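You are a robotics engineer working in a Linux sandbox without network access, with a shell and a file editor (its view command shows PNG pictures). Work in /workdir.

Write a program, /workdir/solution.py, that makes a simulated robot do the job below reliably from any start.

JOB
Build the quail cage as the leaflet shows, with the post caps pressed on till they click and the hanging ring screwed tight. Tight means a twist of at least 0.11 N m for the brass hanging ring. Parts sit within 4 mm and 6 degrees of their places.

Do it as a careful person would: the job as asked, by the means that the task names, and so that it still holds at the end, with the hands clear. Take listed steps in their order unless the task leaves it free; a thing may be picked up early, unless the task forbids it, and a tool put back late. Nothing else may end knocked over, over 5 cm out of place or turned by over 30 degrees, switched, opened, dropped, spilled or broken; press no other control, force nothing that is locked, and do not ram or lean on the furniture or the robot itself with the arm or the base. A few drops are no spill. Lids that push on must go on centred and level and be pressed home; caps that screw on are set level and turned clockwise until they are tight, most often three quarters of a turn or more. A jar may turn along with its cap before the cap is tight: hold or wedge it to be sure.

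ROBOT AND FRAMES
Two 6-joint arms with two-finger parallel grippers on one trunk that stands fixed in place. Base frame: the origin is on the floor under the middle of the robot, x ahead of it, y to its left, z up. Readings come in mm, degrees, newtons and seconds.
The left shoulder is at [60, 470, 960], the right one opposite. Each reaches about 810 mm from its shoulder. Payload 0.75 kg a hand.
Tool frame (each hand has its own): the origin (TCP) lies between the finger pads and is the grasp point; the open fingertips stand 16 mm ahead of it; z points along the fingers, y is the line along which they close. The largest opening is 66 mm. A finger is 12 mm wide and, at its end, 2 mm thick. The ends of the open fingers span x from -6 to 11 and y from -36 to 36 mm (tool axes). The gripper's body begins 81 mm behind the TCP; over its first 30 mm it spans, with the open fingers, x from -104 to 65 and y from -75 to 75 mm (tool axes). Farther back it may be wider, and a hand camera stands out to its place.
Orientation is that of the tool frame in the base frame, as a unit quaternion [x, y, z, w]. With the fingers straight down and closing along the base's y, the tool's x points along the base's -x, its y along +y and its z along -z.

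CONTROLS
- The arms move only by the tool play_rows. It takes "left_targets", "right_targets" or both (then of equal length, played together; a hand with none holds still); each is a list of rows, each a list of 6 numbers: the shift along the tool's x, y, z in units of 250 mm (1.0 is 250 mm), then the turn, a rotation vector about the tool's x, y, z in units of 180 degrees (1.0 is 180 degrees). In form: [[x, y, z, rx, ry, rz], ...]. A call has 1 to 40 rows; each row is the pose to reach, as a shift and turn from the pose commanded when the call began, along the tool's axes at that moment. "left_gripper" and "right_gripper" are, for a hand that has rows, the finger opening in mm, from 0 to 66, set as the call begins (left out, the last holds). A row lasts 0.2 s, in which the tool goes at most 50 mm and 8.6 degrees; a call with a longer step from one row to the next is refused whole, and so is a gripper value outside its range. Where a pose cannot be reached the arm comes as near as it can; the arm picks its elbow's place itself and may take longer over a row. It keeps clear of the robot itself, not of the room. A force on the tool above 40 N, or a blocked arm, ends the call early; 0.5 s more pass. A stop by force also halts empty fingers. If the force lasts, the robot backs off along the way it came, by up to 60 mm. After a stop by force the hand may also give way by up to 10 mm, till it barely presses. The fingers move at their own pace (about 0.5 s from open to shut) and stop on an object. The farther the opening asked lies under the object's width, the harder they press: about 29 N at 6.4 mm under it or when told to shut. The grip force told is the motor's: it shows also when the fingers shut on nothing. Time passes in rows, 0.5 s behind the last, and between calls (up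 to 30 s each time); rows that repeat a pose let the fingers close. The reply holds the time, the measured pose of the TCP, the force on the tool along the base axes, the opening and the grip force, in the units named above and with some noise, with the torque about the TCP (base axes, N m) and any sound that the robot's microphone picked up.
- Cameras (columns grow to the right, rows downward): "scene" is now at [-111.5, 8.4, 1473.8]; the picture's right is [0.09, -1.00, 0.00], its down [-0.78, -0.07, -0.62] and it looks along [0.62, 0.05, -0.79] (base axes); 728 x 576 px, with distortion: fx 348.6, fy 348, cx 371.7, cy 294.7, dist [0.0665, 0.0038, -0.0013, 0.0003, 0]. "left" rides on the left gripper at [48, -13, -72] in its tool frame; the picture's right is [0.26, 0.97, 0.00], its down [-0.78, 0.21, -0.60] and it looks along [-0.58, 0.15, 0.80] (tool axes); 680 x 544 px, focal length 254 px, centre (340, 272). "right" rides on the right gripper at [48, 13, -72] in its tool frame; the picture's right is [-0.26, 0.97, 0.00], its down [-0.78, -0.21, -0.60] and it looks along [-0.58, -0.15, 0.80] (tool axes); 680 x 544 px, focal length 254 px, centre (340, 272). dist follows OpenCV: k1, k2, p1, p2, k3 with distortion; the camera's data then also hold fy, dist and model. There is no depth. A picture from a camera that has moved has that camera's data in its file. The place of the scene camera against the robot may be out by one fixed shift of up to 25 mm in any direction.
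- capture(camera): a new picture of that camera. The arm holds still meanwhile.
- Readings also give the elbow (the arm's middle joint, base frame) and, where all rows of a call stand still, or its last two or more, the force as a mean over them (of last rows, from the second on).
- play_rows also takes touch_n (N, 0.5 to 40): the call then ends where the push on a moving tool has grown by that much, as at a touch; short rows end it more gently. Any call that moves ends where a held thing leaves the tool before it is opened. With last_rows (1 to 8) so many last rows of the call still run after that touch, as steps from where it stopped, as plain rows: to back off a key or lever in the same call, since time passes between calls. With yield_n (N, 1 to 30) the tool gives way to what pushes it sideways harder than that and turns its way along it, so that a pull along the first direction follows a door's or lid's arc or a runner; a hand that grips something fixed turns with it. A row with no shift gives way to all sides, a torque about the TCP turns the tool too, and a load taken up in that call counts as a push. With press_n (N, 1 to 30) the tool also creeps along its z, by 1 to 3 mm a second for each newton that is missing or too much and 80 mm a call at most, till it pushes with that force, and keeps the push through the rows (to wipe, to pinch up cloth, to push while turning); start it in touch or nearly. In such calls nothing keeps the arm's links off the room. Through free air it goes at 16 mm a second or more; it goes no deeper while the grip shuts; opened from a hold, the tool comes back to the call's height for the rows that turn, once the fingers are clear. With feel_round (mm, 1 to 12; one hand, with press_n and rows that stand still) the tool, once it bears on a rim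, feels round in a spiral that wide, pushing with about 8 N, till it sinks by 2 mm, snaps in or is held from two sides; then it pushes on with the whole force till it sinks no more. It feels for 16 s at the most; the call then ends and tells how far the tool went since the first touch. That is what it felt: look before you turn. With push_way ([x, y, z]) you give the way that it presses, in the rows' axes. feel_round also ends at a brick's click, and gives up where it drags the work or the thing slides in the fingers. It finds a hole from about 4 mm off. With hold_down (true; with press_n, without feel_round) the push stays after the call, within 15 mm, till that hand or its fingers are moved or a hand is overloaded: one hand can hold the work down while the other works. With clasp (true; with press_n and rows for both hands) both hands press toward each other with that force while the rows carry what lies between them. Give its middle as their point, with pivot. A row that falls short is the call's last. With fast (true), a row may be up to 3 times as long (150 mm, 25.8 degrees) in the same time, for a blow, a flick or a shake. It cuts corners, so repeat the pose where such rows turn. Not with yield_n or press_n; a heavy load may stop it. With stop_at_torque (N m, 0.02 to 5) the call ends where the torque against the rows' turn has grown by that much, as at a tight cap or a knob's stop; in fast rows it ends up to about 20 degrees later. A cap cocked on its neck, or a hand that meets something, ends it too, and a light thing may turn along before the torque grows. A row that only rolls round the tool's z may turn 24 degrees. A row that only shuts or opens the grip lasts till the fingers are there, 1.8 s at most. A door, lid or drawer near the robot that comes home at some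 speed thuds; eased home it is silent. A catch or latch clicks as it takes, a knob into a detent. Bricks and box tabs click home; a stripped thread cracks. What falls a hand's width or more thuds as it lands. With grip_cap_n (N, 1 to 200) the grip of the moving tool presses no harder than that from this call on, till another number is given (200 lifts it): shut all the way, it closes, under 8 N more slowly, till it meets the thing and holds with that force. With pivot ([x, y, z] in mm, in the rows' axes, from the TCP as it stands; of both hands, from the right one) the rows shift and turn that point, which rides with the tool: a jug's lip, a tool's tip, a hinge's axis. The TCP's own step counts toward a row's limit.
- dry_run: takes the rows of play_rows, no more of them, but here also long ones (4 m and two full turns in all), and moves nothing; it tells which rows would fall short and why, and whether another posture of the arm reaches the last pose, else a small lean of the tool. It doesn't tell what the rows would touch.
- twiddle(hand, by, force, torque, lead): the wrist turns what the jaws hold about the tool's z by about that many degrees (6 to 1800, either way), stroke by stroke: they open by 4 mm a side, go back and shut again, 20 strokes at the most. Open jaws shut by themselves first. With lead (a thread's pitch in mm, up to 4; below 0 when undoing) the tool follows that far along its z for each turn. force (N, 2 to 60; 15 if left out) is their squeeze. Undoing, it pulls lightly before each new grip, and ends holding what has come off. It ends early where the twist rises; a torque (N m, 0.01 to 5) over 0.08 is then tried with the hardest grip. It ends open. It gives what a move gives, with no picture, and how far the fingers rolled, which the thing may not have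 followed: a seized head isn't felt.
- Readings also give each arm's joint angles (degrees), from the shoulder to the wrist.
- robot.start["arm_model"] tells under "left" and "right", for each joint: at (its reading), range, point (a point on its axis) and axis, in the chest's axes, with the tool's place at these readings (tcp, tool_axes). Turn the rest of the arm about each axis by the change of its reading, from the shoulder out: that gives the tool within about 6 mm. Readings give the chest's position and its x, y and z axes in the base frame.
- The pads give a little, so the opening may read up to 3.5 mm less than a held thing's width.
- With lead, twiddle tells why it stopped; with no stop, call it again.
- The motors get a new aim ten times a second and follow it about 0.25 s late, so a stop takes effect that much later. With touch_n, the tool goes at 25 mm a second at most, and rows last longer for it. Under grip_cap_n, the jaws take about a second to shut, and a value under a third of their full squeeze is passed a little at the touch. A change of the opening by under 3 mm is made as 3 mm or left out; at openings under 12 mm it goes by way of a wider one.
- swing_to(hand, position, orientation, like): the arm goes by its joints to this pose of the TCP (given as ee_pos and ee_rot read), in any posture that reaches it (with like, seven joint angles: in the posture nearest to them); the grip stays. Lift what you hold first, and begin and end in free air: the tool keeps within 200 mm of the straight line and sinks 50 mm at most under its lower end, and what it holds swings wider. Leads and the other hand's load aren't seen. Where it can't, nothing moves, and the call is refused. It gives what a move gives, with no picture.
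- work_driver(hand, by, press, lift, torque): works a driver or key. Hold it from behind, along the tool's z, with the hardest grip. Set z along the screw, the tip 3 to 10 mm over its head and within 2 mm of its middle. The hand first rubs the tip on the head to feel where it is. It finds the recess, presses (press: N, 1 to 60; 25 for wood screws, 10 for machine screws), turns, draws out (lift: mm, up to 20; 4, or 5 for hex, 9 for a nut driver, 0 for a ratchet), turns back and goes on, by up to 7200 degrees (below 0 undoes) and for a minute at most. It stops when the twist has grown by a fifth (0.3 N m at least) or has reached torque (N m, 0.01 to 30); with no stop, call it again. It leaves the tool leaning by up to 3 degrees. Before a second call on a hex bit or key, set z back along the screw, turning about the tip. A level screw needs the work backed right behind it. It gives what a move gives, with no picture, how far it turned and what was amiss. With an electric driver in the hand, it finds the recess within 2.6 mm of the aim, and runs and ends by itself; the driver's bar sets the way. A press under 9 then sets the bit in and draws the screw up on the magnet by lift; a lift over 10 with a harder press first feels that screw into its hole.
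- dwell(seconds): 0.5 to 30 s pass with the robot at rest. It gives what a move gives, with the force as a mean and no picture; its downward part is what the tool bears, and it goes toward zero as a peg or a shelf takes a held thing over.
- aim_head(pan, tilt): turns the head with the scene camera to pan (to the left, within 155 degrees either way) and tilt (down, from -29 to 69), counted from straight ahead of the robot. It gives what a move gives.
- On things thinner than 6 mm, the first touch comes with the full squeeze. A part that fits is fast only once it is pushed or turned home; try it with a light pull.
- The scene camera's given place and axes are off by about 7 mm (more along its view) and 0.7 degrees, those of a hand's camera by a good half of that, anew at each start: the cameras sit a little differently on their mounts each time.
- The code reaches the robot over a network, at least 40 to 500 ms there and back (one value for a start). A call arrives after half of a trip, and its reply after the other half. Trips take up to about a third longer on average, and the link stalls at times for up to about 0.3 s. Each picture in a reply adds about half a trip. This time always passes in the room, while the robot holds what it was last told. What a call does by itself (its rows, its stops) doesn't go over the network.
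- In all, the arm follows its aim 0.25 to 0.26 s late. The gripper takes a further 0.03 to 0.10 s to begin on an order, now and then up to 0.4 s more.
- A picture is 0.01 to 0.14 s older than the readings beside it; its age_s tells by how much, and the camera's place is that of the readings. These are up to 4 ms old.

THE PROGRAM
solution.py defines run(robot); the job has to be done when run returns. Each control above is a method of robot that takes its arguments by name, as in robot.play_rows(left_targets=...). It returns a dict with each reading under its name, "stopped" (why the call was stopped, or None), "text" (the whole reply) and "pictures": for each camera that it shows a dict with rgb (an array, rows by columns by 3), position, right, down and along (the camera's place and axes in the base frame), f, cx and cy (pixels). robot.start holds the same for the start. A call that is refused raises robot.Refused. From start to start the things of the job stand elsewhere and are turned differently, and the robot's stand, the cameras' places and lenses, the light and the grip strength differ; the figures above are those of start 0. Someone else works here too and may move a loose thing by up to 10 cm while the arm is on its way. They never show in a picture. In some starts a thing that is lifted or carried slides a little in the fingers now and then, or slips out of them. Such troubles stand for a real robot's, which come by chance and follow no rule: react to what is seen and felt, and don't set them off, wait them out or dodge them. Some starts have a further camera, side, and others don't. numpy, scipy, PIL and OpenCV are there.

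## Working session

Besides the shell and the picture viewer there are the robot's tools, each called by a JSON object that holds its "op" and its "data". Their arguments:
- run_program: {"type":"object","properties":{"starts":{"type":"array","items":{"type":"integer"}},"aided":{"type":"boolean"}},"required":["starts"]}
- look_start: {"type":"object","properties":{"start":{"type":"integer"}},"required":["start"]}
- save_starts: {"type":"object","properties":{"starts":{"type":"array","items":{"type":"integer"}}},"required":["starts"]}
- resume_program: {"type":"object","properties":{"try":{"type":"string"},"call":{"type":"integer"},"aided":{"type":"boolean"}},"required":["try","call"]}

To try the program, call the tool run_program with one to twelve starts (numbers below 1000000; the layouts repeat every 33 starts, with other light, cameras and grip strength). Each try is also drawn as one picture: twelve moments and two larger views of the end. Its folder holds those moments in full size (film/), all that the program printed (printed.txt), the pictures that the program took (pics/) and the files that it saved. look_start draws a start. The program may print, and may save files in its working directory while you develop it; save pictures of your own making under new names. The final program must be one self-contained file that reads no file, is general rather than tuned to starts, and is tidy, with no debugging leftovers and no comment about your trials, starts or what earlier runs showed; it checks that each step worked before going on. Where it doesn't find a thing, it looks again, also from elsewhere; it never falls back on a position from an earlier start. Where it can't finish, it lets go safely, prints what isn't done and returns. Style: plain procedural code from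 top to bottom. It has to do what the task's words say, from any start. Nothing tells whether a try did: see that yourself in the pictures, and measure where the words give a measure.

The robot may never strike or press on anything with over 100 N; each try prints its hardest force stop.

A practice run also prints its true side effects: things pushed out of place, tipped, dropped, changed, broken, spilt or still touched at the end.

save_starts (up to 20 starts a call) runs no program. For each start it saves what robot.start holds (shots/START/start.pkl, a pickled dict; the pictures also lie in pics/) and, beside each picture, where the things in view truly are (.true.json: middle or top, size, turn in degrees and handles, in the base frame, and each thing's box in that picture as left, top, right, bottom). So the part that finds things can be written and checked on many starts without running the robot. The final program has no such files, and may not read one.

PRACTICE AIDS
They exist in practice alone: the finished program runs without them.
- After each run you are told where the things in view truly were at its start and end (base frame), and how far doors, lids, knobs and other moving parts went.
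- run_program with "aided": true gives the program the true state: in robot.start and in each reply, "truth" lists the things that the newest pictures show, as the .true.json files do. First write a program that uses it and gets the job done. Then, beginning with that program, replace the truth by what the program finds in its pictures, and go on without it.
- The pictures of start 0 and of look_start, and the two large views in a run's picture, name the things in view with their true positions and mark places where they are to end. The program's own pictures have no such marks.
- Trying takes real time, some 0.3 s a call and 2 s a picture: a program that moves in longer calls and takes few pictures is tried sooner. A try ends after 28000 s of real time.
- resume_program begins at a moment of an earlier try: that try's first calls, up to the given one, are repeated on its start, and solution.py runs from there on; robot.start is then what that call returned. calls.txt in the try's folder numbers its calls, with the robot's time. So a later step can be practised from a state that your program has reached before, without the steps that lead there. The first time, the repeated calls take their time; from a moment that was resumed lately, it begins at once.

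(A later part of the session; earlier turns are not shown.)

```bash
cd /workdir && cat src/g_handle.py
```

```text
# ---------------------------------------------------------------- planning grasps

ROUND = range(0, 360, 15)
BACK = 45.0  # the length of the straight approach


def grasps_at(points, yaws, tilts, best_tilt, width, depth=9.0, rolls=(0, 180), cost=0.0, leans=(0,), pad=PAD_X):
    """Grasps: tool poses in a part's frame, with their costs. The pads meet the points depth ahead of the TCP.
    A grasp may be taken with a lean to the side; the part then swings into line with the pads. The fingers come
    opened wide, need room for the opening girth, and leave ajar."""
    return [SimpleNamespace(pose=pose(point, R) @ pose([-pad, 0, -depth]), point=point, width=width, least=width - 5,
                            taken=pose(point, turn(lean * flat(0, 0, 0, yaw)[:3, 0]) @ R) @ pose([-pad, 0, -depth]),
                            wide=min(width + 18, 66), girth=min(width + 18, 66), ajar=min(width + 13, 66),
                            cost=cost + abs(tilt - best_tilt) / 60 + abs(point[0]) / 40 + abs(lean) / 12)
            for point in np.array(points, float) for yaw in yaws for tilt in tilts for lean in leans
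            for R in [pointing(yaw, tilt, roll) for roll in rolls]]


def make_grasps():
    grasps = {name: grasps_at([(0, 0, 24)], ROUND, (0, 10, 18, 24, 36, 48), 0, 2 * r, leans=(0, -9, 9))
              for name, r in CUP_RADIUS.items()}
    grasps["post"] = [grasp for below, cost in ((34, 0), (22, 0.2)) for grasp in grasps_at(
        [(0, 0, POST_TOP - below)], range(0, 360, 90), range(0, 100, 10), 20, 22, 6, cost=cost)]
    for grasp in grasps["post"]:
        grasp.cost += 0.5 * (grasp.pose[2, 0] > 0.2)  # from above, the camera does not see the post's foot
    for name, h in PANEL_HEIGHT.items():
        grasps[name] = [grasp for depth, cost in ((-2, 0), (11, 0.3))
                        for grasp in grasps_at([(x, 0, h - 6) for x in (0, -16, 16, -32, 32)], (0, 180),
                                               range(0, 70, 10), 0, 6, depth, cost=cost, leans=(0, -6, 6, -12, 12))]
    grasps["roof"] = grasps_at([(0, 0, 61)], ROUND, range(0, 90, 10), 0, 25, 6)
    grasps["cap"] = (grasps_at([(0, 0, 12)], ROUND, range(0, 141, 8), 48, 20.5, 11)
                     + grasps_at([(0, 0, 15.5)], ROUND, [90], 90, 31.5, 10, (90, 270), 1.5))
    grasps["ring"] = (grasps_at([(0, 0, EYE_MIDDLE)], (90, 270), range(54, 141, 6), 64, 2 * (EYE + WIRE), 12)
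                      + grasps_at([(0, 0, 7)], (90, 270), range(60, 141, 10), 105, 2 * BARREL[0], 10, cost=0.3)
                      + grasps_at([(0, 0, 9)], (0, 180), (0,), 0, 2 * BARREL[0], 10, (0,), pad=0.7))
    grasps["presser"] = grasps_at([(0, 0, 25.5)], ROUND, range(0, 36, 6), -10, 12.5, 16)
    return grasps


def pinches(name, hand):
    """Shallow, narrow grasps from all sides, for a cap or the ring that lies where the proper ones have no room.
    The best are those that meet the part with the middle of both pads."""
    M, world, grasps = where(name), solids(without=name), []
    points = carry(M, [(0, 0, z) for z in ((6, 10, EYE_MIDDLE) if name == "ring" else (8, 12, 15, 18))])
    for grasp in grasps_at(points, range(0, 360, 10), range(0, 57, 7), 0, 0, 12.5, leans=(0, -10, 10, -20, 20)):
        if reach(hand, grasp.taken) is not None:
            x, y, z = carry(inv(grasp.taken) @ M, W.shapes[kind(name)].hull).T
            near, miss = (np.abs(x - PAD_X) < 9) & (z < 19), np.hypot(np.abs(x - PAD_X).clip(1.5) - 1.5, z.clip(12) - 12)
            ends = y[near].min(), y[near].max()
            tool, width = grasp.taken @ pose([0, np.mean(ends), 0]), np.ptp(ends)
            balls = hand_balls(hand, width + 8)
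            gap = gaps(world, np.c_[carry(tool, balls[:, :3]), balls[:, 3]]).min()
            cost = 0.4 * sum(miss[near & (np.abs(y - end) < 0.15)].min() for end in ends) + 0.5 * max(2 - gap, 0)
            grasps.append(SimpleNamespace(pose=inv(M) @ tool, taken=inv(M) @ tool, point=carry(inv(M) @ tool, TIPS[0]),
                                          width=width, least=12, wide=width + 8, girth=width - 6, ajar=width + 13, cost=cost))
    return grasps


def awkwardness(hand, tool, rise, on_tool, world, open_world=None):
    """The cost of working at a tool pose, coming along the fingers and leaving upward or the reverse."""
    poses = [tool, lifted(tool, rise), tool @ pose([0, 0, -BACK]), tool @ pose([0, 0, -15]), lifted(tool, rise / 2)]
    postures, gap = [], 25.0
    for M in poses:
        postures.append(reach(hand, M))
        if postures[-1] is None or np.abs(postures[-1] - postures[0]).max() > 75:
            return np.inf
    for k, q in enumerate(postures):
        gap = min(gap, room(hand, q, on_tool, world if k in (1, 4) or open_world is None else open_world))
        if gap < 1.0:
            return np.inf
    return max(map(strain, postures)) + max(1 - gap / 10, 0)


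def drop_for(hand, grasp, job, seat, world):
    """The cost of bringing a part in this grasp to a seat, and the least height over it to let go at."""
    tool, on_tool = seat @ grasp.pose, hand_balls(hand, grasp.ajar)
    q, options = reach(hand, lifted(tool, job.hover)), [(np.inf, 0)]
    for drop in job.drops if q is not None else ():
        if drop / 30 < min(options)[0]:
            options.append((awkwardness(hand, lifted(tool, drop), job.hover - drop, on_tool, world) + drop / 30, drop))
    return (*min(options), q)


def seat_for(hand, grasp, job, world, start, memory):
    """The cheapest seat for a part that is brought from the posture start: cost, the seat's number, and the
    height to let go at. For screwing, the wrist is best wound back."""
    options = [(np.inf, 0, 0)]
    for k, seat in enumerate(job.seats()):
        key = hand, grasp.ajar, np.rint(seat @ grasp.pose * [20, 20, 20, 0.5]).astype(int).tobytes()
        if key not in memory:
            memory[key] = drop_for(hand, grasp, job, seat, world)
        cost, drop, q = memory[key]
        if cost < np.inf:
            way = (SENSE[hand] * q[5] + 171) / 100 if job.fasten is screw_on else np.abs(q - start).sum() / 1200
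            options.append((cost + way, k, drop))
    return min(options)


def ways_to_take(job, M, grasps=None):
    """The hands and grasps, cheapest first, that may take a part lying at the pose M, judged by reach alone."""
    options = []
    for grasp in filter(job.suits, grasps or W.grasps[kind(job.name)]):
        tool = M @ grasp.taken
        if abs(tool[2, 1]) < 0.4 and tool[2, 2] < 0.02:
            cost, postures = grasp.cost + 3 * abs(tool[2, 1]), [(hand, reach(hand, tool)) for hand in HANDS]
            options += [(cost + strain(q), cost, hand, grasp, q) for hand, q in postures if q is not None]
    return sorted(options, key=lambda option: option[0])


def rise_of(name):
    """How far a part is lifted straight up to come free."""
    return 45 if name in PANELS else 35


def plan(job):
    """The best hand and grasp for taking a part to one of the job's seats, or None."""
    name, best, memory = job.name, None, {}
    M, world, open_world = where(name), solids(without=name), solids()
    for least, cost, hand, grasp, q in ways_to_take(job, M, job.grasps and job.grasps()):
        if best and least > best.cost - 0.25:
            break
        cost += awkwardness(hand, M @ grasp.taken, rise_of(name), hand_balls(hand, grasp.girth), world,
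                            world if name in CAPS + ["ring"] else open_world)
        if cost < (best.cost if best else np.inf):
            placing, seat, drop = seat_for(hand, grasp, job, world, q, memory)
            if cost + placing < (best.cost if best else np.inf):
                best = SimpleNamespace(cost=cost + placing, hand=hand, grasp=grasp, seat=seat, drop=drop)
    return best


# ---------------------------------------------------------------- taking and setting down

def landmarks():
    """The parts by which the cage is told, the plainest first."""
    return [name for name in W.placed if known(name) and name in ["roof", *WELLS, *POSTS]] + ["floor"]


def shaken(share):
    """Allows for the cage sliding on the table, and for its posts and roof shifting in their play."""
    for name in landmarks():
        if name == "floor":
            loosen(name, share * np.array([2.8, 2.8, 0, 0, 0, 1.4]))
        elif name not in WELLS:
            loosen(name, share * np.array([0.1, 0.1, 0.1, 0.7, 0.7, 0.5] if name in POSTS else [1, 1, 0.3, 0.1, 0.1, 0.4]))


def spot(name, cameras, spread):
    """Looks at a part, and at the cage if the part is on it or both cameras look. Tells whether the part was seen."""
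    loosen(name, spread)
    names = [name]
    if len(cameras) > 1 or "floor" in family_line(name):
        shaken(0.15)
        names = list(dict.fromkeys(landmarks() + names))
    suspects = [body for body in dict.fromkeys(["floor", name]) if body in names and W.bodies[body].parent != "racks"]
    return found(look(cameras, names, suspects)[name])


def note_rest(name, parent, M):
    """Remembers a pose at which a part may be found if it gets lost."""
    W.rests[name] = [(parent, inv(where(parent)) @ M)] + W.rests.get(name, [])[:1]


def lose(name):
    """Forgets where a part is, and looks for it in the last pictures."""
    note_rest(name, W.bodies[name].parent, where(name))
    W.hints, W.bodies[name].present = [where(name)[:3, 3]], False
    W.hints += discover(W.pics[-1], [name])


def take(name, hand, grasp):
    """Closes the fingers, which stand open before the part, on it."""
    arm = W.arm[hand]
    for distance in (BACK, 22):
        if distance < BACK:
            slide(hand, where(name) @ grasp.taken @ pose([0, 0, -distance]))
        loose = W.bodies[name].parent is None
        if not spot(name, [hand], NUDGE if loose else NUDGE / 2) and loose:
            lose(name)
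            raise Trouble(f"the {name} is not where it was")
    tool = where(name) @ grasp.taken
    settle(hand, tool @ pose([0, 0, -16]), TIPS, 1.5, 2)
    slide(hand, tool, 0.2)
    settle(hand, tool, TIPS, 0.9, 3)
    set_fingers(hand, 0)
    if not max(grasp.least, 2) < arm.opening < grasp.width + 4:
        lose(name)
        raise Trouble(f"the fingers missed the {name}")
    note_rest(name, W.bodies[name].parent, where(name))
    arm.home, local = W.rests[name][0], inv(where(hand)) @ where(name)
    point, across = carry(local, grasp.point), local[:3, :3] @ grasp.pose[:3, 1]
    R = turn(np.degrees(cross(across, np.array([0, 1.0, 0])))) @ local[:3, :3]
    arm.held, arm.grasp = name, grasp
    put(name, hand, pose(point * [1, 0, 1] - R @ grasp.point, R), [1, 0.4, 1, 1, 1.5, 1])


def grasp_in(hand):
    """The grasp as the hand has it now."""
    return SimpleNamespace(pose=inv(where(W.arm[hand].held)) @ where(hand), ajar=W.arm[hand].grasp.ajar)


def post_observer(hand, job, grasp, number, drop, afresh=False):
    """Takes the other hand to where it will see the part go in."""
    seat = job.seats()[number]
    poses = [lifted(seat, job.entry + 7), lifted(seat, job.hover), lifted(seat, drop), where(job.name)]
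    tools = [M @ grasp.pose for M in poses]
    postures = [backward(hand, tool) for tool in tools + [tools[2] @ pose([0, 0, -BACK])]]
    busy = [arm_balls(hand, q, hand_balls(hand, grasp.ajar)) for q in postures if q is not None]
    keys = carry(lifted(seat, job.entry), job.keys)
    subjects = {mate: subject_at(keys[[norm(keys - where(mate)[:3, 3], axis=1).argmin()]], where(mate),
                                 [1.5, 1.5, 1, 0.5, 0.5, 0.7]) for mate in job.mates}
    subjects[job.name] = subject_at(keys, tools[0], [1.5, 1.5, 1.5, 0.5, 2.5, 0.5])
    watch(OTHER[hand], subjects, busy or [other_balls(OTHER[hand])], {job.name: poses[0]}, afresh)


def check_grip(hand):
    if W.arm[hand].opening < 2:
        raise Trouble(f"the {W.arm[hand].held} has slipped out")


def fetch(job, choice):
    name, hand, grasp = job.name, choice.hand, choice.grasp
    tool = where(name) @ grasp.taken
    make_way(hand, [tool, tool @ pose([0, 0, -BACK]), lifted(tool, rise_of(name))])
    travel(hand, reach(hand, tool @ pose([0, 0, -BACK])), grasp.wide)
    if job.mates:
        post_observer(hand, job, grasp, choice.seat, choice.drop)
    take(name, hand, grasp)
    slide(hand, lifted(where(hand), rise_of(name)), 0.2, free=False)


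def tool_for(hand, seat):
    """The tool pose that has the held part at the seat."""
    return seat @ grasp_in(hand).pose


def height_over(name, seat):
    return where(name)[2, 3] - seat[2, 3]


def lower(hand, job, seat, end):
    """Lowers the held part in steps to the height end over its seat. Returns the height at which it came to rest."""
    height = min(height_over(job.name, seat), job.entry + 5)
    for _ in range(24):
        rest = height_over(job.name, seat)
        if rest < end + 0.8 or rest - height > (job.push if rest < job.entry - 3 else 5):
            break
        step = 20 if rest < job.entry - 10 and rest - height < 3 else 3.5
        height = max(height - step, min(height - 2.5, end + 1))
        slide(hand, tool_for(hand, lifted(seat, height)), 0.2, free=height > job.entry + 1)
    return height_over(job.name, seat)


def sight(hand, job, number, drop, afresh):
    """Looks at the held part and its mates, from further sides until the other hand's camera has seen them."""
    for count in range(3 if job.mates else 1):
        check_grip(hand)
        if job.mates and (afresh or count):
            post_observer(hand, job, grasp_in(hand), number, drop, afresh=True)
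        spot(job.name, [OTHER[hand], hand] if job.mates else [hand], SLIP * 0.7)
        seen = sum(found(best_share(mate), 0.4) for mate in job.mates)
        if job.mates and found(W.shares[OTHER[hand]][job.name]) and 2 * seen >= len(job.mates):
            return


def carry_over(hand, job):
    """Carries the held part to above the best seat. Returns the seat's number and the height to let go at."""
    check_grip(hand)
    spot(job.name, [hand], SLIP)
    world, (aside, height) = solids(without=job.name), misfit(job)
    if job.mates and aside < 8 and height < job.entry:
        return nearest_seat(job), drop_for(hand, grasp_in(hand), job, job.seats()[nearest_seat(job)], world)[1]
    cost, number, drop = seat_for(hand, grasp_in(hand), job, world, angles(hand), {})
    if cost == np.inf:
        cost, number, drop = seat_for(hand, W.arm[hand].grasp, job, world, angles(hand), {})
    goal = reach(hand, tool_for(hand, lifted(job.seats()[number], job.hover))) if cost < np.inf else None
    if goal is None:
        raise Trouble(f"the {job.name} cannot be brought to its place")
    tool = tool_for(hand, lifted(job.seats()[number], drop))
    make_way(hand, [forward(hand, goal), tool, tool @ pose([0, 0, -BACK])])
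    travel(hand, goal)
    return number, drop


def go_on(hand, job, number, drop):
    """Looks whether a wide part has entered at all of its keys, as it may just have swung in the fingers, and if so
    lowers it on. Returns its height."""
    loosen(job.name, SLIP)
    sight(hand, job, number, drop, False)
    seat = job.seats()[number]
    miss = carry(where(job.name), job.keys) - carry(seat, job.keys)
    if miss[:, 2].max() > job.entry - 5 or norm(miss[:, :2], axis=1).max() > 6:
        return job.entry
    return lower(hand, job, seat, drop)


def set_down(hand, job):
    """Carries the held part to a seat and lowers it in. What has gone in deep is never pulled out again, as the
    cage would come along. Returns the seat's number."""
    name, wide = job.name, len(job.keys) > 1
    number, drop = carry_over(hand, job)
    note_rest(name, job.base, job.seats()[number])
    sight(hand, job, number, drop, False)
    for count in range(6):
        rest = height_over(name, job.seats()[number])
        if job.mates and rest > job.entry - 1:
            if not W.arm[hand].anchored or count:
                anchor(hand)
            slide(hand, tool_for(hand, lifted(job.seats()[number], job.entry + 7)))
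        if job.mates:
            sight(hand, job, number, drop, count in (2, 4))
        seat, keys = job.seats()[number], carry(inv(grasp_in(hand).pose), job.keys)
        cost, least, _ = drop_for(hand, grasp_in(hand), job, seat, solids(without=name))
        drop = least if cost < np.inf else drop
        if rest > job.entry - 1:
            settle(hand, tool_for(hand, lifted(seat, job.entry + 5)), keys, 0.8 if job.mates else 2, 4)
        rest = lower(hand, job, seat, max(drop, job.entry - 19) if wide and rest > job.entry - 14 else drop)
        if wide and rest < job.entry - 3:
            rest = go_on(hand, job, number, drop)
        deep = rest < job.entry - 14
        if job.fasten(hand, job, seat) if job.fasten else rest < drop + 3 or deep and (rest < 60 or count > 1):
            return number
        clearance = 1 if deep else job.entry + 10 - (carry(where(name), job.keys) - carry(seat, job.keys))[:, 2].min()
        slide(hand, lifted(where(hand), clearance), 0.2, free=False)
        shaken(1)
        loosen(name, SLIP + 0.5)
    raise Trouble(f"the {name} does not go into its place")


def inspect(hand, job, spread):
    """Looks, if need be from further sides, whether a part that this hand has let go lies where it is thought to."""
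    name, other = job.name, OTHER[hand]
    if not job.mates:
        return spot(name, [hand], spread)
    for count in range(3):
        if count:
            subject = subject_at(carry(where(name), job.keys), where(name), [2, 2, 4, 1, 1, 1])
            watch(other, {name: subject}, [other_balls(other)], {}, True)
        spot(name, [other, hand], spread)
        if found(W.shares[other][name] if name in PANELS else best_share(name), 0.5):
            return True
    return found(best_share(name), 0.6)


def let_go(hand, job, seat):
    """Opens the fingers, draws them back and looks whether the part has stayed."""
    arm, name = W.arm[hand], job.name
    set_fingers(hand, max(arm.grasp.ajar, arm.opening + 8))
    arm.held = None
    put(name, job.base, inv(where(job.base)) @ seat, job.play)
    slide(hand, where(hand) @ pose([0, 0, -BACK]), free=False)
    anchor(hand)
    shaken(1 if job.mates else 0)
    if not inspect(hand, job, np.multiply(job.play, 0.5)):
        lose(name)
        hunt([name], W.hints)


def nearest_seat(job):
    return np.argmin([norm(turn_of(seat[:3, :3] @ where(job.name)[:3, :3].T)) for seat in job.seats()])


def misfit(job):
    """How far (mm) the part is off the nearest of its seats: to the side, and in height."""
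    points = np.vstack([job.keys, job.keys[0] + 30 * UP])
    misses = [np.abs(carry(where(job.name), points) - carry(seat, points)) for seat in job.seats()]
    miss = min(misses, key=np.sum)
    return norm(miss[:, :2], axis=1).max(), miss[:, 2].max()


def bring(job, choice):
    """Takes a part and sets it down on one of the job's seats."""
    if not holder(job.name):
        fetch(job, choice)
    hand = holder(job.name)
    number = set_down(hand, job)
    let_go(hand, job, job.seats()[number])


def push_home(job):
    """Takes hold of a part that has stuck on its way in, and pushes it on."""
    seat, top = job.seats()[nearest_seat(job)], where(job.name)
    rest = height_over(job.name, seat)
    choice = plan(SimpleNamespace(**{**vars(job), "seats": lambda: [seat], "hover": rest + 1,
                                     "drops": [drop for drop in job.drops if drop < rest - 3]}))
    if choice:
        hand, tool = choice.hand, top @ choice.grasp.taken @ pose([0, 0, -BACK])
        make_way(hand, [tool, top @ choice.grasp.taken, seat @ choice.grasp.pose])
        travel(hand, reach(hand, tool), choice.grasp.wide)
        take(job.name, hand, choice.grasp)
        lower(hand, job, seat, choice.drop - 3)
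        let_go(hand, job, seat)


def sits(job):
    """Whether a part is in its seat. If it has only gone in part of the way, it is pushed home first."""
    if holder(job.name) or not job.mates:
        return False
    for allowed in (3.5, 6):
        aside, height = misfit(job)
        if aside < 6 and allowed < height < job.entry - 2 and not job.fasten:
            push_home(job)
    aside, height = misfit(job)
    return job.name in W.fastened if job.fasten else aside < 6 and height < max(7, job.entry - 14)


def deliver(name, stages):
    """Does the first of the jobs that stages() gives. The later ones lay the part so that earlier ones can be done."""
    allowed = 9
    for _ in range(5):
        hunt([name], W.hints)
        jobs = stages()
        if sits(jobs[0]):
            return
        for rank, job in enumerate(jobs[:allowed]):
            choice = None if holder(name) else plan(job)
            if choice or holder(name) and job.suits(W.arm[holder(name)].grasp) and rank == W.rank:
                break
        else:
            break
        W.rank, allowed = rank, max(rank, 1)
        bring(job, choice)
        if rank == 0 and not job.mates:
            return
    raise Trouble(f"no grasp brings the {name} to its place")
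```

```bash
cd /workdir && cat src/h_job.py; cat dev/hook.py dev/t2.py build.sh dev/ed.py
```

```text
# ---------------------------------------------------------------- making room

def new_job(name, seats, entry, base="floor", mates=(), keys=((0, 0, 0),), hover=None, drops=(0,),
            play=(0.5, 0.5, 1, 0.5, 0.5, 1), suits=bool, push=5, fasten=None):
    """A part and where it is to go. seats() gives the poses that will do; entry is the height over the seat at
    which it meets its mates, with its points keys; it is carried in at the height hover and may be let go at the
    heights drops; play is how much it may then lie off its seat on the body base. suits(grasp) sifts the grasps,
    push is how far the arm may be driven beyond a part that sticks, and fasten(hand, job, seat) fixes it once it
    has been lowered."""
    return SimpleNamespace(name=name, seats=seats, entry=entry, base=base, mates=list(mates), keys=np.array(keys, float),
                           hover=hover or entry + 18, drops=drops, play=play, suits=suits, push=push, fasten=fasten,
                           grasps=None)


def spun(M, yaws):
    return [M @ flat(0, 0, 0, yaw) for yaw in yaws]


def building_place():
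    """Where both arms reach round the cage: between the racks, at the front edge of the table. The gate goes in
    with the left arm, so on the right half of the table the cage is turned with its front towards that arm."""
    racks, yaw = where("racks"), yaw_of(where("floor"))
    y = np.clip(90.0, racks[1, 3] - 35, racks[1, 3] + 60)
    yaws = [yaw + wrap(square - yaw) for square in ((180, 270) if y < 70 else (0, 90, 180, 270))]
    return flat(racks[0, 3] + 338, y, TABLE + FLOOR, min(yaws, key=lambda square: abs(square - yaw)))


def floor_way():
    """Poses of the floor from where it lies to the building place. It is turned in the middle of the lane."""
    floor, racks = where("floor"), where("racks")
    stops, twist = [floor, W.site], abs(wrap(yaw_of(W.site) - yaw_of(floor)))
    if twist > 8:
        square = yaw_of(floor) - wrap(yaw_of(floor) - yaw_of(W.site), 90)
        ahead = [(480, square), (385, square)] if abs(wrap(square - yaw_of(W.site))) > 1 else [(450, square)]
        ahead = [(x, yaw) for x, yaw in ahead if floor[0, 3] > racks[0, 3] + x + 20]
        if not ahead or abs(wrap(square - yaw_of(W.site))) > 1:
            ahead.append((385, yaw_of(W.site)))
        stops[1:1] = [flat(racks[0, 3] + x, racks[1, 3] + 14, TABLE + FLOOR, yaw) for x, yaw in ahead]
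    way = [floor]
    for a, b in zip(stops, stops[1:]):
        count = int(norm((b - a)[:3, 3]) / 22 + abs(wrap(yaw_of(b) - yaw_of(a))) / 7) + 1
        way += [between(a, b, k / count) for k in range(1, count + 1)]
    return way


def off_the_floor(point, poses):
    """Least distance of a point from the floor at these poses."""
    return min(norm(np.maximum(np.abs(carry(inv(M), point)[:2]) - 105, 0)) for M in poses)


def free_spots(name, near, wanted):
    """Wanted places on the table with room for a hand, the nearest to the point near first."""
    world, chosen = solids(without=name), []
    spots = carry(where("racks"), [(x, y, 0) for x in range(280, 600, 20) for y in range(-560, 590, 20)])
    spots[:, 2] = TABLE
    needed = np.array([(x, y, 16, 15) for x, y, _ in 34 * spokes(10)]
                      + [(0, 0, 21, 20), (0, 0, 56, 55), (0, 0, 110, 70), (0, 0, 170, 85)])
    for place in sorted(filter(wanted, spots), key=lambda place: norm(place - near)):
        if all(norm(place - other) > 45 for other in chosen) and gaps(world, needed + [*place, 0]).min() > 0:
            chosen.append(place)
    return chosen


def distance_from(hand, point):
    return norm((point - SHOULDER[hand])[:2])


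def own_side(hand, point, least=90):
    """Whether a point lies beside the cage on the side of this hand."""
    return SENSE[hand] * (W.site[1, 3] - point[1]) > 105 + least and distance_from(hand, point) < 620


def by_the_head(grasp):
    return grasp.pose[2, 2] < -0.5


def handy(name, hand, poses, suits):
    """The first of these poses of a part at which the hand can take it up well, in a grasp that suits."""
    world, job, costs = solids(without=name), SimpleNamespace(name=name, suits=suits), []
    for M in poses[:180]:
        grasps = [grasp for _, _, side, grasp, _ in ways_to_take(job, M) if side == hand]
        costs.append(min((awkwardness(hand, M @ grasp.taken, 35, hand_balls(hand, grasp.wide), world)
                          for grasp in grasps[:8:2]), default=np.inf))
        if len(costs) >= 60 and np.isfinite(costs).sum() > 15:
            break
    return [M for M, cost in zip(poses, costs) if cost < min(costs) + 0.45]


def from_above(grasp):
    return grasp.pose[2, 2] < -0.99


def lay_job(name, hand, near, wanted, suits):
    """Puts a small part on a free spot, so that the hand can take it again in a grasp that suits."""
    rest = pose()
    if name not in WELLS and suits is not from_above:
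        rests = spun(LYING[kind(name)], (0, 180) if name == "ring" else ROUND)
        rest = max(rests, key=lambda M: M[2, :2] @ where(name)[2, :2])
    seats = [flat(*place, yaw) @ rest for place in free_spots(name, near, wanted) for yaw in range(0, 360, 30)]
    return new_job(name, cache(lambda: seats[:60] if name in WELLS else handy(name, hand, seats, suits)), 0.0, base=None,
                   hover=35, play=(2, 2, 0.2, 0.2, 0.2, 5))


def side_job(name, hand, suits=by_the_head):
    """Lays a small part on the hand's side, out of the way of the floor."""
    way, least = floor_way(), 240 if name in WELLS else 380
    return lay_job(name, hand, where(name)[:3, 3] * [0.5, 1, 1] + [150, 0, 0], suits=suits, wanted=lambda place: (
        own_side(hand, place, 45 if name in WELLS else 90) and least < distance_from(hand, place) < 570
        and off_the_floor(place, way) > 50))


def middle_job(name, hand):
    """Lays a small part where the hand can take it over from the other one."""
    return lay_job(name, hand, np.array([300, 0, TABLE]), lambda place: distance_from(hand, place) < 650, bool)


def rescue_job(name):
    """Brings a cap or the ring out of a far or narrow place."""
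    hand = nearer_hand(name)
    job = lay_job(name, hand, where(name)[:3, 3], lambda place: distance_from(hand, place) < 540, bool)
    job.grasps = lambda: pinches(name, hand)
    return job


def nearer_hand(name):
    return min(HANDS, key=lambda hand: distance_from(hand, where(name)[:3, 3]))


def in_the_way(name):
    point = middle_ball(name, where(name))[0, :3]
    return (off_the_floor(point, floor_way()[1:]) < min(off_the_floor(point, [where("floor")]) - 3, breadth(name) / 2 + 14)
            or off_the_floor(point, [W.site]) < (50 if name in WELLS else 75))


def clear_away(name, hand=None):
    """Takes a small part out of the floor's way, or to the side of a given hand. One that no hand can get at
    is left for later."""
    hunt([name], W.hints)
    if holder(name) or in_the_way(name) or hand and not own_side(hand, where(name)[:3, 3], 50):
        hands = [hand] if hand else sorted(HANDS, key=lambda side: side != nearer_hand(name))

        def stages():
            jobs = [side_job(name, side) for side in hands]
            seats = [seat for job in jobs for seat in job.seats()]
            jobs[0].seats = lambda: seats
            rescue = [rescue_job(name)] if name not in WELLS and in_the_way(name) else []
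            return [jobs[0], middle_job(name, hands[0])] + rescue

        if holder(name) or any(map(plan, stages())):
            deliver(name, stages)


def pinch_floor(way):
    """The hand and grasp on the wood between two wells that take the floor farthest along its way."""
    world, options, wells = solids(without="floor"), [], np.array(list(WELLS.values()))
    for a, b in zip(wells, np.roll(wells, 1, axis=0)):
        across, width = unit((b - a) * [1, 1, 0]), norm((b - a)[:2]) - a[2] - b[2]
        point, yaw = a * [1, 1, 0] + across * (a[2] + width / 2) - 9 * UP, np.degrees(np.arctan2(*across[1::-1]))
        for grasp in grasps_at([point], (yaw - 90, yaw + 90), range(0, 50, 8), 0, width, 16):
            for hand in HANDS:
                costs, on_tool = [], hand_balls(hand, grasp.wide)
                for M in way:
                    cost = awkwardness(hand, M @ grasp.pose, 10, on_tool, world)
                    if cost == np.inf:
                        break
                    costs.append(cost)
                if len(costs) > 1:
                    options.append((grasp.cost + max(costs) - 4 * len(costs) / len(way), hand, grasp))
    if not options:
        raise Trouble("no grasp moves the floor")
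    return min(options, key=lambda option: option[0])[1:]


def floor_is_placed():
    return norm((where("floor") - W.site)[:2, 3]) < 7 and abs(wrap(yaw_of(where("floor")) - yaw_of(W.site))) < 4


def pull_floor(hand, grasp):
    """Draws the pinched floor along its way in short legs, as long as the pinch and the reach allow."""
    world, on_tool = solids(without="floor"), hand_balls(hand, grasp.wide)
    for _ in range(12):
        hold = inv(where("floor")) @ where(hand)
        slip = yaw_of(hold @ inv(grasp.pose))
        if floor_is_placed() or abs(slip) > 12:
            return
        hold = pose([*hold[:2, 3], grasp.pose[2, 3] - 1.5], turn([0, 0, slip]) @ grasp.pose[:3, :3])
        tools = [M @ hold for M in floor_way()[1:4]]
        costs = [awkwardness(hand, tool, 10, on_tool, world) for tool in tools] + [np.inf]
        tools = tools[:costs.index(np.inf)]
        if not tools:
            return
        drive(hand, [backward(hand, tool) for tool in tools], 0.25, free=False)
        moved = where(hand) @ inv(hold)
        put("floor", None, flat(*moved[:2, 3], TABLE + FLOOR, yaw_of(moved)), [2, 2, 0.2, 0, 0, 3])
        if not spot("floor", [hand], NUDGE * [1, 1, 0, 0, 0, 1.5]):
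            return


def draw_floor():
    """Pinches the wood between two wells and draws the floor to the building place."""
    for _ in range(12):
        hunt(["floor"], W.hints)
        if floor_is_placed():
            return
        hand, grasp = pinch_floor(floor_way())
        make_way(hand, [M @ grasp.pose for M in floor_way()])
        travel(hand, reach(hand, where("floor") @ grasp.pose @ pose([0, 0, -BACK])), grasp.wide)
        if spot("floor", [hand], NUDGE):
            settle(hand, where("floor") @ grasp.pose @ pose([0, 0, -16]), TIPS, 1.5, 3)
            slide(hand, where("floor") @ grasp.pose, 0.2)
            set_fingers(hand, 0)
            if abs(W.arm[hand].opening - grasp.width) < 7:
                pull_floor(hand, grasp)
            set_fingers(hand, grasp.ajar)
            slide(hand, where(hand) @ pose([0, 0, -BACK]))
        if not spot("floor", [hand], 2 * NUDGE):
            lose("floor")
    raise Trouble("the floor does not come to the building place")


# ---------------------------------------------------------------- the steps of the leaflet

CATCH = 3.5  # a cap that is not yet pressed rests this high over the roof
STROKE_END = 160.0
TIGHT = 0.17  # N m, with a margin over the twist that the ring needs


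def cup_job(name):
    x, y, _ = WELLS[name]
    return new_job(name, lambda: spun(where("floor") @ pose([x, y, -WELL_DEPTH]), ROUND), WELL_DEPTH,
                   mates=["floor"], hover=WELL_DEPTH + 36)


def post_job(name, corner):
    return new_job(name, lambda: spun(where("floor") @ pose(CORNER * QUARTERS[corner]), range(0, 360, 90)), TENON,
                   mates=["floor"], keys=[(0, 0, -TENON)], hover=TENON + 32, play=(0.3, 0.3, 1, 1, 1, 1.5), push=14)


def panel_job(name, corners, rest=0.0):
    posts = [W.post_at[corner] for corner in corners]

    def seats():
        a, b = (carry(where(post), [0, 0, POST_TOP]) for post in posts)
        yaw = np.degrees(np.arctan2(*(b - a)[1::-1]))
        return spun(flat(*(a + b)[:2] / 2, where("floor")[2, 3] + rest, yaw), (0, 180))

    return new_job(name, seats, POST_TOP - rest, mates=posts, keys=[(-78, 0, 0), (78, 0, 0)],
                   hover=PEG_TOP - rest + 15, drops=range(0, 70, 8), play=(0.7, 0.7, 2, 0.7, 0.3, 0.5), push=8)


def roof_job():
    posts = [W.post_at[corner] for corner in range(4)]

    def seats():
        floor = where("floor")
        pegs = carry(inv(floor), [carry(where(post), [0, 0, PEG_TOP]) for post in posts])
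        twist = np.degrees(np.mean([cross(corner, peg)[2] for corner, peg in zip(QUARTERS, pegs)]) / (2 * CORNER))
        return spun(floor @ flat(*pegs.mean(0)[:2], POST_TOP, twist), range(0, 360, 90))

    return new_job("roof", seats, PEG_TOP - POST_TOP, mates=posts, keys=CORNER * np.array(QUARTERS),
                   play=(0.7, 0.7, 1, 0.3, 0.3, 0.4))


def place(job):
    deliver(job.name, lambda: [job])
    W.placed.append(job.name)


def corner_point(corner):
    return carry(where("floor"), CORNER * QUARTERS[corner])


def place_post():
    """Puts the nearest post into the free socket that is hardest to reach."""
    name = next(post for post in POSTS if post not in W.placed)
    free = [corner for corner in range(4) if corner not in W.post_at]
    corner = max(free, key=lambda k: distance_from("right", corner_point(k)))
    place(post_job(name, corner))
    W.post_at[corner] = name


SIDES = {"left": (1, 2), "back": (0, 1), "right": (3, 0), "front": (2, 3)}


def place_wall(side):
    """Slides a wall in. The wall that is farthest off in its rack is kept for the side that suits it best."""
    walls = [name for name in PANELS[2:] if name not in W.placed]
    if len(walls) > 1 and not any(map(holder, walls)):
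        sides = list(SIDES)[list(SIDES).index(side):3]
        plans = [plan(panel_job(walls[-1], SIDES[other])) for other in sides]
        if np.argmin([choice.cost if choice else np.inf for choice in plans]) == 0:
            walls.reverse()
    place(panel_job(max(walls, key=lambda wall: holder(wall) is not None), SIDES[side]))


def cap_job(name, corner):
    """Sets a cap on its peg, as far as it goes without force."""
    post, rest = W.post_at[corner], POST_TOP + ROOF_PLATE + CATCH
    return new_job(name, lambda: spun(pose(carry(where(post), [0, 0, rest])), ROUND), PEG_TOP - rest, base=post,
                   mates=[post], hover=PEG_TOP - rest + 21, play=(0.5, 0.5, 1.5, 1, 1, 1), suits=by_the_head)


def presser(name):
    """The hand and grasp that best set the nearly shut fingertips on the cone of a cap."""
    world, options = solids(without=name), []
    for grasp in W.grasps["presser"]:
        tool = pose(where(name)[:3, 3]) @ grasp.pose
        for hand in HANDS:
            q = reach(hand, lifted(tool, 25))
            if q is not None:
                options.append((3 * grasp.cost + strain(q) + np.abs(q - angles(hand)).sum() / 600, hand, grasp, tool))
    for _, hand, grasp, tool in sorted(options, key=lambda option: option[0])[:60]:
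        if awkwardness(hand, tool, 25, hand_balls(hand, grasp.width), world) < 1.5:
            return hand, grasp
    raise Trouble(f"no hand gets over the {name}")


def press_cap(job):
    """Presses on a cap, harder and harder, until it clicks. From above it mirrors the wood, so the hand aims by the
    cage."""
    name = job.name
    hand, grasp = presser(name)
    tool = pose(where(name)[:3, 3]) @ grasp.pose
    make_way(hand, [tool, lifted(tool, 25)])
    travel(hand, reach(hand, lifted(tool, 25)), grasp.width)
    spot("roof", [OTHER[hand], hand], NUDGE / 4)
    tool = pose(where(name)[:3, 3]) @ grasp.pose
    settle(hand, lifted(tool, 8), TIPS, 0.8, 4)
    slide(hand, tool, 0.2, free=False)
    for force in range(6, 61, 6):
        if W.clicks or not press(hand, tool, force) or W.reply[hand + "_force"][2] > 36:
            break
    press(hand, tool, 0)
    slide(hand, lifted(tool, 25), 0.2, grasp.ajar, free=False)
    anchor(hand)
    shaken(1)
    if not W.clicks and not inspect(hand, job, [0.3, 0.3, 2, 0.5, 0.5, 0]):
        lose(name)


def cap_costs(corner):
    """For each hand, how awkward it is to put a cap on at this corner."""
    job, world = cap_job(CAPS[0], corner), solids()
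    grasps = grasps_at([(0, 0, 12)], [0], [48], 48, 20.5, 11)
    return {hand: min(9, *(drop_for(hand, grasp, job, seat, world)[0] for grasp in grasps for seat in job.seats()))
            for hand in HANDS}


def place_cap():
    """Puts the handiest cap on the bare peg that most needs one of the hands."""
    costs = {corner: cap_costs(corner) for corner in range(4) if corner not in W.capped}
    corner = max(costs, key=lambda k: abs(costs[k]["left"] - costs[k]["right"]))
    caps = [cap for cap in CAPS if cap not in W.placed]
    hunt(caps, W.hints)

    def trouble(cap):
        if holder(cap) or W.bodies[cap].parent == W.post_at[corner]:
            return -1
        choice = plan(cap_job(cap, corner))
        return choice.cost if choice else 10 + min(
            costs[corner][hand] + distance_from(hand, where(cap)[:3, 3]) / 100 for hand in HANDS)

    name = min(caps, key=trouble)
    hand = min(HANDS, key=lambda side: costs[corner][side] + distance_from(side, where(name)[:3, 3]) / 100)
    for _ in range(3):
        if not W.clicks:
            deliver(name, lambda: [cap_job(name, corner), side_job(name, hand), middle_job(name, hand),
                                   rescue_job(name)])
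        if not W.clicks:
            press_cap(cap_job(name, corner))
    if not W.clicks:
        print(f"Not done: the {name} was pressed on, but no click was heard")
    W.placed.append(name)
    W.capped.append(corner)
    W.clicks = 0


def roll_to(hand, angle, step, **options):
    """Rolls the tool about its own axis alone; angle is the wrist's, counted clockwise from above."""
    aim = W.arm[hand].aim
    last = np.r_[aim[:5], SENSE[hand] * angle]
    count = int(abs(last[5] - aim[5]) / step) + 1
    return play(hand, [aim + (last - aim) * k / count for k in range(1, count + 1)] + [last], at_once=40, **options)


def wrist_angle(hand):
    return SENSE[hand] * W.arm[hand].q[5]


def twist_stops(hand):
    """Turns the held ring up to the end of the stroke. True if it resists there twice within a small turn."""
    stops = []
    while len(stops) < 6 and not roll_to(hand, STROKE_END, 5 if not stops else 4, stop_at_torque=TIGHT):
        if "torque" not in W.reply["stopped"]:
            raise Trouble("the hand is overloaded at the ring")
        if stops and wrist_angle(hand) - stops[-1] < 15:
            return True
        stops.append(wrist_angle(hand))
    return False


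def screw_on(hand, job, seat):
    """Turns a ring that has found its stud clockwise, half a turn a stroke, until it is tight."""
    arm, rest = W.arm[hand], height_over("ring", seat)
    if rest > job.entry - 3:
        return False
    make_way(hand, spun(where(hand), range(0, 360, 45)))
    slide(hand, tool_for(hand, lifted(seat, max(rest, 2) - 3)), 0.2, free=False)
    for _ in range(14):
        if twist_stops(hand):
            W.fastened.append("ring")
            return True
        set_fingers(hand, 52)
        roll_to(hand, STROKE_END - 180, 8)
        set_fingers(hand, 0)
        check_grip(hand)
    return False


def ring_job(hand):
    """Where the arm cannot stand straight over the stud, the ring is set on leaning as little as it can."""
    def stud(lean):
        top = carry(where("roof"), KNOB_TOP * UP)
        return pose(top, turn(lean * unit(cross(UP, SHOULDER[hand] - top))))

    entry = STUD_TOP - KNOB_TOP
    upside_down = pose([0, 0, 19], pointing(0, 0))
    lean = next((lean for lean in np.arange(0, 6, 0.5)
                 if reach(hand, lifted(stud(lean), entry + 15) @ upside_down) is not None), 6)
    return new_job("ring", lambda: spun(stud(lean), ROUND), entry, base="roof", mates=["roof"], hover=entry + 12,
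                   play=(0.5, 0.5, 2, 1, 1, 5), push=4, fasten=screw_on, suits=from_above)


def place_ring():
    """Stands the ring on the table, takes it from above and screws it on."""
    hand = nearer_hand("roof")
    deliver("ring", lambda: [ring_job(hand), side_job("ring", hand, from_above), side_job("ring", hand),
                             middle_job("ring", hand), rescue_job("ring")])
    W.placed.append("ring")


# ---- development instrumentation (never in the final file)
import pickle,time,traceback,os
np.set_printoptions(precision=2,suppress=True,linewidth=200)
DV=SimpleNamespace(n=0,log=[],truth={},last={},t0=time.time(),quiet=False)
class Proxy:
    def __init__(s,r):s.r=r;s.start=r.start;s.Refused=r.Refused
    def __getattr__(s,k):
        def f(**a):
            r=getattr(s.r,k)(**a);DV.n+=1
            if r.get('truth'):
                DV.truth=r['truth']
                for t in DV.truth:
                    if sum(w in t['name'] for w in('floor','cup','dish','gate','door','roof','ring')):
                        o=DV.last.get(t['name']);DV.last[t['name']]=t
                        if o and (norm(np.subtract(o['centre'],t['centre']))>6 or abs(wrap(o['yaw']-t['yaw']))>6) and not any(a.held and TN[kind(a.held)] in t['name'] for a in W.arm.values()):say('MOVED',t['name'],o['centre'],o['yaw'],t['centre'],t['yaw'])
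            if r.get('stopped'):say('STOPPED',k,r['stopped'])
            t=r.get('text','')
            for w in('heard','click','thud','crack','sound'):
                if w in t:say('SOUND',[l for l in t.split('\n') if w in l]);break
            return r
        return f
_print=print
def say(*a):
    with open('log.txt','a') as f:_print(f'[{DV.n} {getattr(W,"reply",{}).get("clock",0):.0f}s]',*a,file=f)
def print(*a,**k):say('PRINT',*a);_print(f'[{DV.n}]',*a,flush=True)
def off6(M,G):return np.r_[(M-G)[:3,3],turn_of(M[:3,:3]@G[:3,:3].T)].round(1)
def wrap_(name,after=None,before=None):
    f=globals()[name]
    def g(*a,**k):
        b=before(*a,**k) if before else None
        r=f(*a,**k)
        if after:after(r,b,*a,**k)
        return r
    globals()[name]=g
def overlay(pic,names=None,sc=1):
    im=cv2.resize(np.clip(pic.rgb,0,255).astype(np.uint8)[:,:,::-1],None,fx=sc,fy=sc,interpolation=cv2.INTER_CUBIC);C=where(pic.eye);w=solids();b=arm_balls_seen(pic.camera)
    for n in names or [n for n in W.bodies if known(n)]:
        v=visible_edges(pic,C,n,where(n),w,b)
        if not len(v.u):continue
        o,c=edge_offsets(pic,v,1.)
        for p,ok in zip(v.u,(c>0)&(abs(o)<1)):cv2.circle(im,tuple(int(a) for a in np.rint((p+.5)*sc-.5)),1 if sc>1 else 0,(0,255,0) if ok else (255,0,255),-1)
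    return im
def state():return {k:v for k,v in vars(W).items() if k not in('robot','shapes','grasps','pics','reply')}
def ck(tag):
    pickle.dump((DV.n,state()),open(f'ck_{DV.n}.pkl','wb'));say('CK',tag,'wall %.0f cpu %.0f'%(time.time()-DV.t0,time.process_time()))
TN=dict(floor='floor',roof='roof',dish='dish',blue='blue',yellow='yellow',post='corner post',wall='wall',gate='gate',door='door',cap='cap',ring='ring')
def tr(names):
    out=[]
    for n in names:
        if not known(n) or len(names)>12:continue
        h=W.shapes[kind(n)].hull;c=carry(where(n),(h.min(0)+h.max(0))/2)
        T=[t for t in DV.truth if TN[kind(n)] in t['name']]
        if T:
            t=min(T,key=lambda t:norm(c-t['centre']))
            if norm(c-t['centre'])<40:out.append(f"{n}{(c-t['centre']).round(1)}t{t['tilt']}/{np.degrees(np.arccos(min(where(n)[2,2],1))):.1f}")
    if out:say('      est-true',*out)
def _look(r,b,cams,names,suspects=()):
    say('look',''.join(c[0] for c in cams),' '.join(f"{k.replace(' ','')}={v*100:.0f}" for k,v in r.items() if v is not None),*[f'{n}:{off6(where(n),M)}' for n,M in b[0].items() if abs(off6(where(n),M)).max()>1.5 and len(names)<12])
    tr(names)
    for i,p in enumerate(W.pics):
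        k=DV.n-len(W.pics)+1+i;cv2.imwrite(f'o_{k:04d}.jpg',overlay(p,list(r),2),[1,75])
    open(f'st_{DV.n}.pkl','wb').write(pickle.dumps((DV.n,pickle.loads(b[1]),cams,names,suspects)))
wrap_('shift',lambda r,b,n,*a:say('    try slid',n,off6(where(n),b)),lambda n,*a:where(n))
wrap_('look',_look,lambda cams,names,suspects=():({n:where(n) for n in names},pickle.dumps(state())))
def _disc(r,b,pic,names):
    new=[n for n in b if known(n)]
    if b:say('  discover',pic.camera,*[f'{n}{where(n)[:3,3].round()}' for n in new],'scans',*DV.scans)
    DV.scans=[]
DV.scans=[]
wrap_('discover',_disc,lambda pic,names:missing(names))
wrap_('scan',lambda r,b,pic,n,s:r[0] and DV.scans.append(f'{n[:3]}{r[0]*100:.0f}'))
def _drive(r,b,hand,path,pace=0,opening=None,free=True):
    a=W.arm[hand];DV.log.append((DV.n,hand,b,a.q.copy(),a.aim.copy(),a.way.copy(),free,a.held,path[-1]-joint_error(hand),W.reply[hand+'_force'],W.reply[hand+'_wrist_torque']))
    if not DV.quiet:say(' ',hand[0],forward(hand,path[-1])[:3,3].round(1),'err',off6(where(hand),forward(hand,path[-1])),'F',W.reply[hand+'_force'],'' if free else 'c')
wrap_('drive',_drive,lambda hand,*a,**k:(W.arm[hand].q.copy(),W.arm[hand].aim.copy()))
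wrap_('set_fingers',lambda r,b,h,o:say('  fingers',o,W.arm[h].opening,W.reply[h+'_finger_force']))
wrap_('anchor',lambda r,b,h:say('  anchor',h,W.arm[h].q-W.arm[h].aim))
wrap_('plan',lambda c,b,job,*a:say('plan',job.name,c and (c.hand,float(round(c.cost,2)),'tilt',int(np.degrees(np.arccos(-c.grasp.pose[2,2]))+.5),'w',c.grasp.width,c.grasp.point,'drop',c.drop)))
wrap_('press',lambda r,b,h,t,f:say('  pressed',f,off6(where(h),t),W.reply[h+'_force'],W.arm[h].opening,'clicks',W.clicks))
wrap_('presser',lambda r,b,n:say('presser',r[0],int(np.degrees(np.arccos(-r[1].pose[2,2]))+.5)))
wrap_('roll_to',lambda r,b,h,*a,**k:say('  roll',a,k,r,'q5 %.0f'%W.arm[h].q[5],off6(where(h),b)[:3],W.reply[h+'_wrist_torque'],W.reply[h+'_force']),lambda h,*a,**k:where(h))
wrap_('sits',lambda r,b,j:j.mates and not holder(j.name) and misfit(j)[0]<60 and say('  sits',j.name,r,np.round(misfit(j),1)))
wrap_('go_on',lambda r,b,*a:say('  go_on %.1f'%r))
wrap_('lower',lambda r,b,*a:say('  lowered to %.1f'%r))
wrap_('attempt',None,lambda f,*a:ck(f.__name__+' '+' '.join(str(getattr(x,'name',x)) for x in a)))
def run(robot):
    _dog(DOG);robot=Proxy(robot)
    try:
        if RESUME:
            DV.n,st=pickle.load(open(RESUME,'rb'));vars(W).update(st);W.robot=robot;W.shapes=make_shapes();W.grasps=make_grasps();W.reply=robot.start
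            for k,v in dict(rests={},fastened=[],capped=[],shares={},pics=[],rank=0,clicks=0).items():vars(W).setdefault(k,v)
            for a in W.arm.values():vars(a).setdefault('home',None)
            if 'floor' not in W.placed:W.post_at={};W.site=building_place()
        dev_run(robot)
        print('FINISHED')
    except Exception as e:say(traceback.format_exc());print("END",repr(e))
    finally:
        pickle.dump(DV.log,open('log.pkl','wb'));ck('end')
def dev_run(robot):
    STOP=os.environ.get('STOP','@STOP@');DV.quiet=@QUIET@
    if not RESUME:
        begin(robot);survey()
        for h in HANDS:say(h,W.x[W.arm[h].offset],W.x[W.bodies[h+' base'].block],W.x[W.bodies[h+' eye'].block])
        say('racks',where('racks')[:2,3],'floor',where('floor')[:2,3],round(yaw_of(where('floor'))),'site',W.site[:2,3],round(yaw_of(W.site)))
    if STOP=='survey':return
    if 'floor' not in W.placed:
        make_room();attempt(draw_floor);W.placed.append('floor')
    if STOP=='floor':return
    for a in W.arm.values():a.home=getattr(a,'home',None)
    try:attempt(place_ring) if STOP=='ring' else build()
    except Trouble as t:print('STOPPED AS',t);say(traceback.format_exc())
    for hand in sorted(HANDS, key=lambda side: not W.arm[side].held):withdraw(hand)
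#!/bin/bash
# build.sh            -> final file;  [STOP=..] [QUIET=0] build.sh main.py [checkpoint] -> development build
cd /workdir
if [ -z "$1" ]; then cat src/*.py | sed -e :a -e '/^\n*$/{$d;N;ba' -e '}' > solution.py
else (cat src/*.py dev/dog.py dev/tru.py dev/hook.py; echo "DOG=${DOG:-4500};RESUME='${2:+/workdir/$2}'"; sed "s/@STOP@/$STOP/;s/@QUIET@/${QUIET:-0}/" $1) > solution.py; fi
python3 -m py_compile solution.py
def sub(f,a,b,n=1):
    f='/workdir/'+(f if '/' in f else __import__('glob').glob('/workdir/src/'+f+'_*.py')[0][9:])
    s=open(f).read();assert s.count(a)>=1,(f,a);assert n==0 or s.count(a)==n,(f,a,s.count(a));open(f,'w').write(s.replace(a,b))
def redef(f,name,new):
    import re
    f='/workdir/'+(f if '/' in f else __import__('glob').glob('/workdir/src/'+f+'_*.py')[0][9:])
    s=open(f).read();m=re.search(r'^def '+name+r'\(.*?(?=^\S|\Z)',s,re.S|re.M);assert m,name
    open(f,'w').write(s[:m.start()]+(new.strip('\n')+'\n\n\n' if new else '')+s[m.end():])
```

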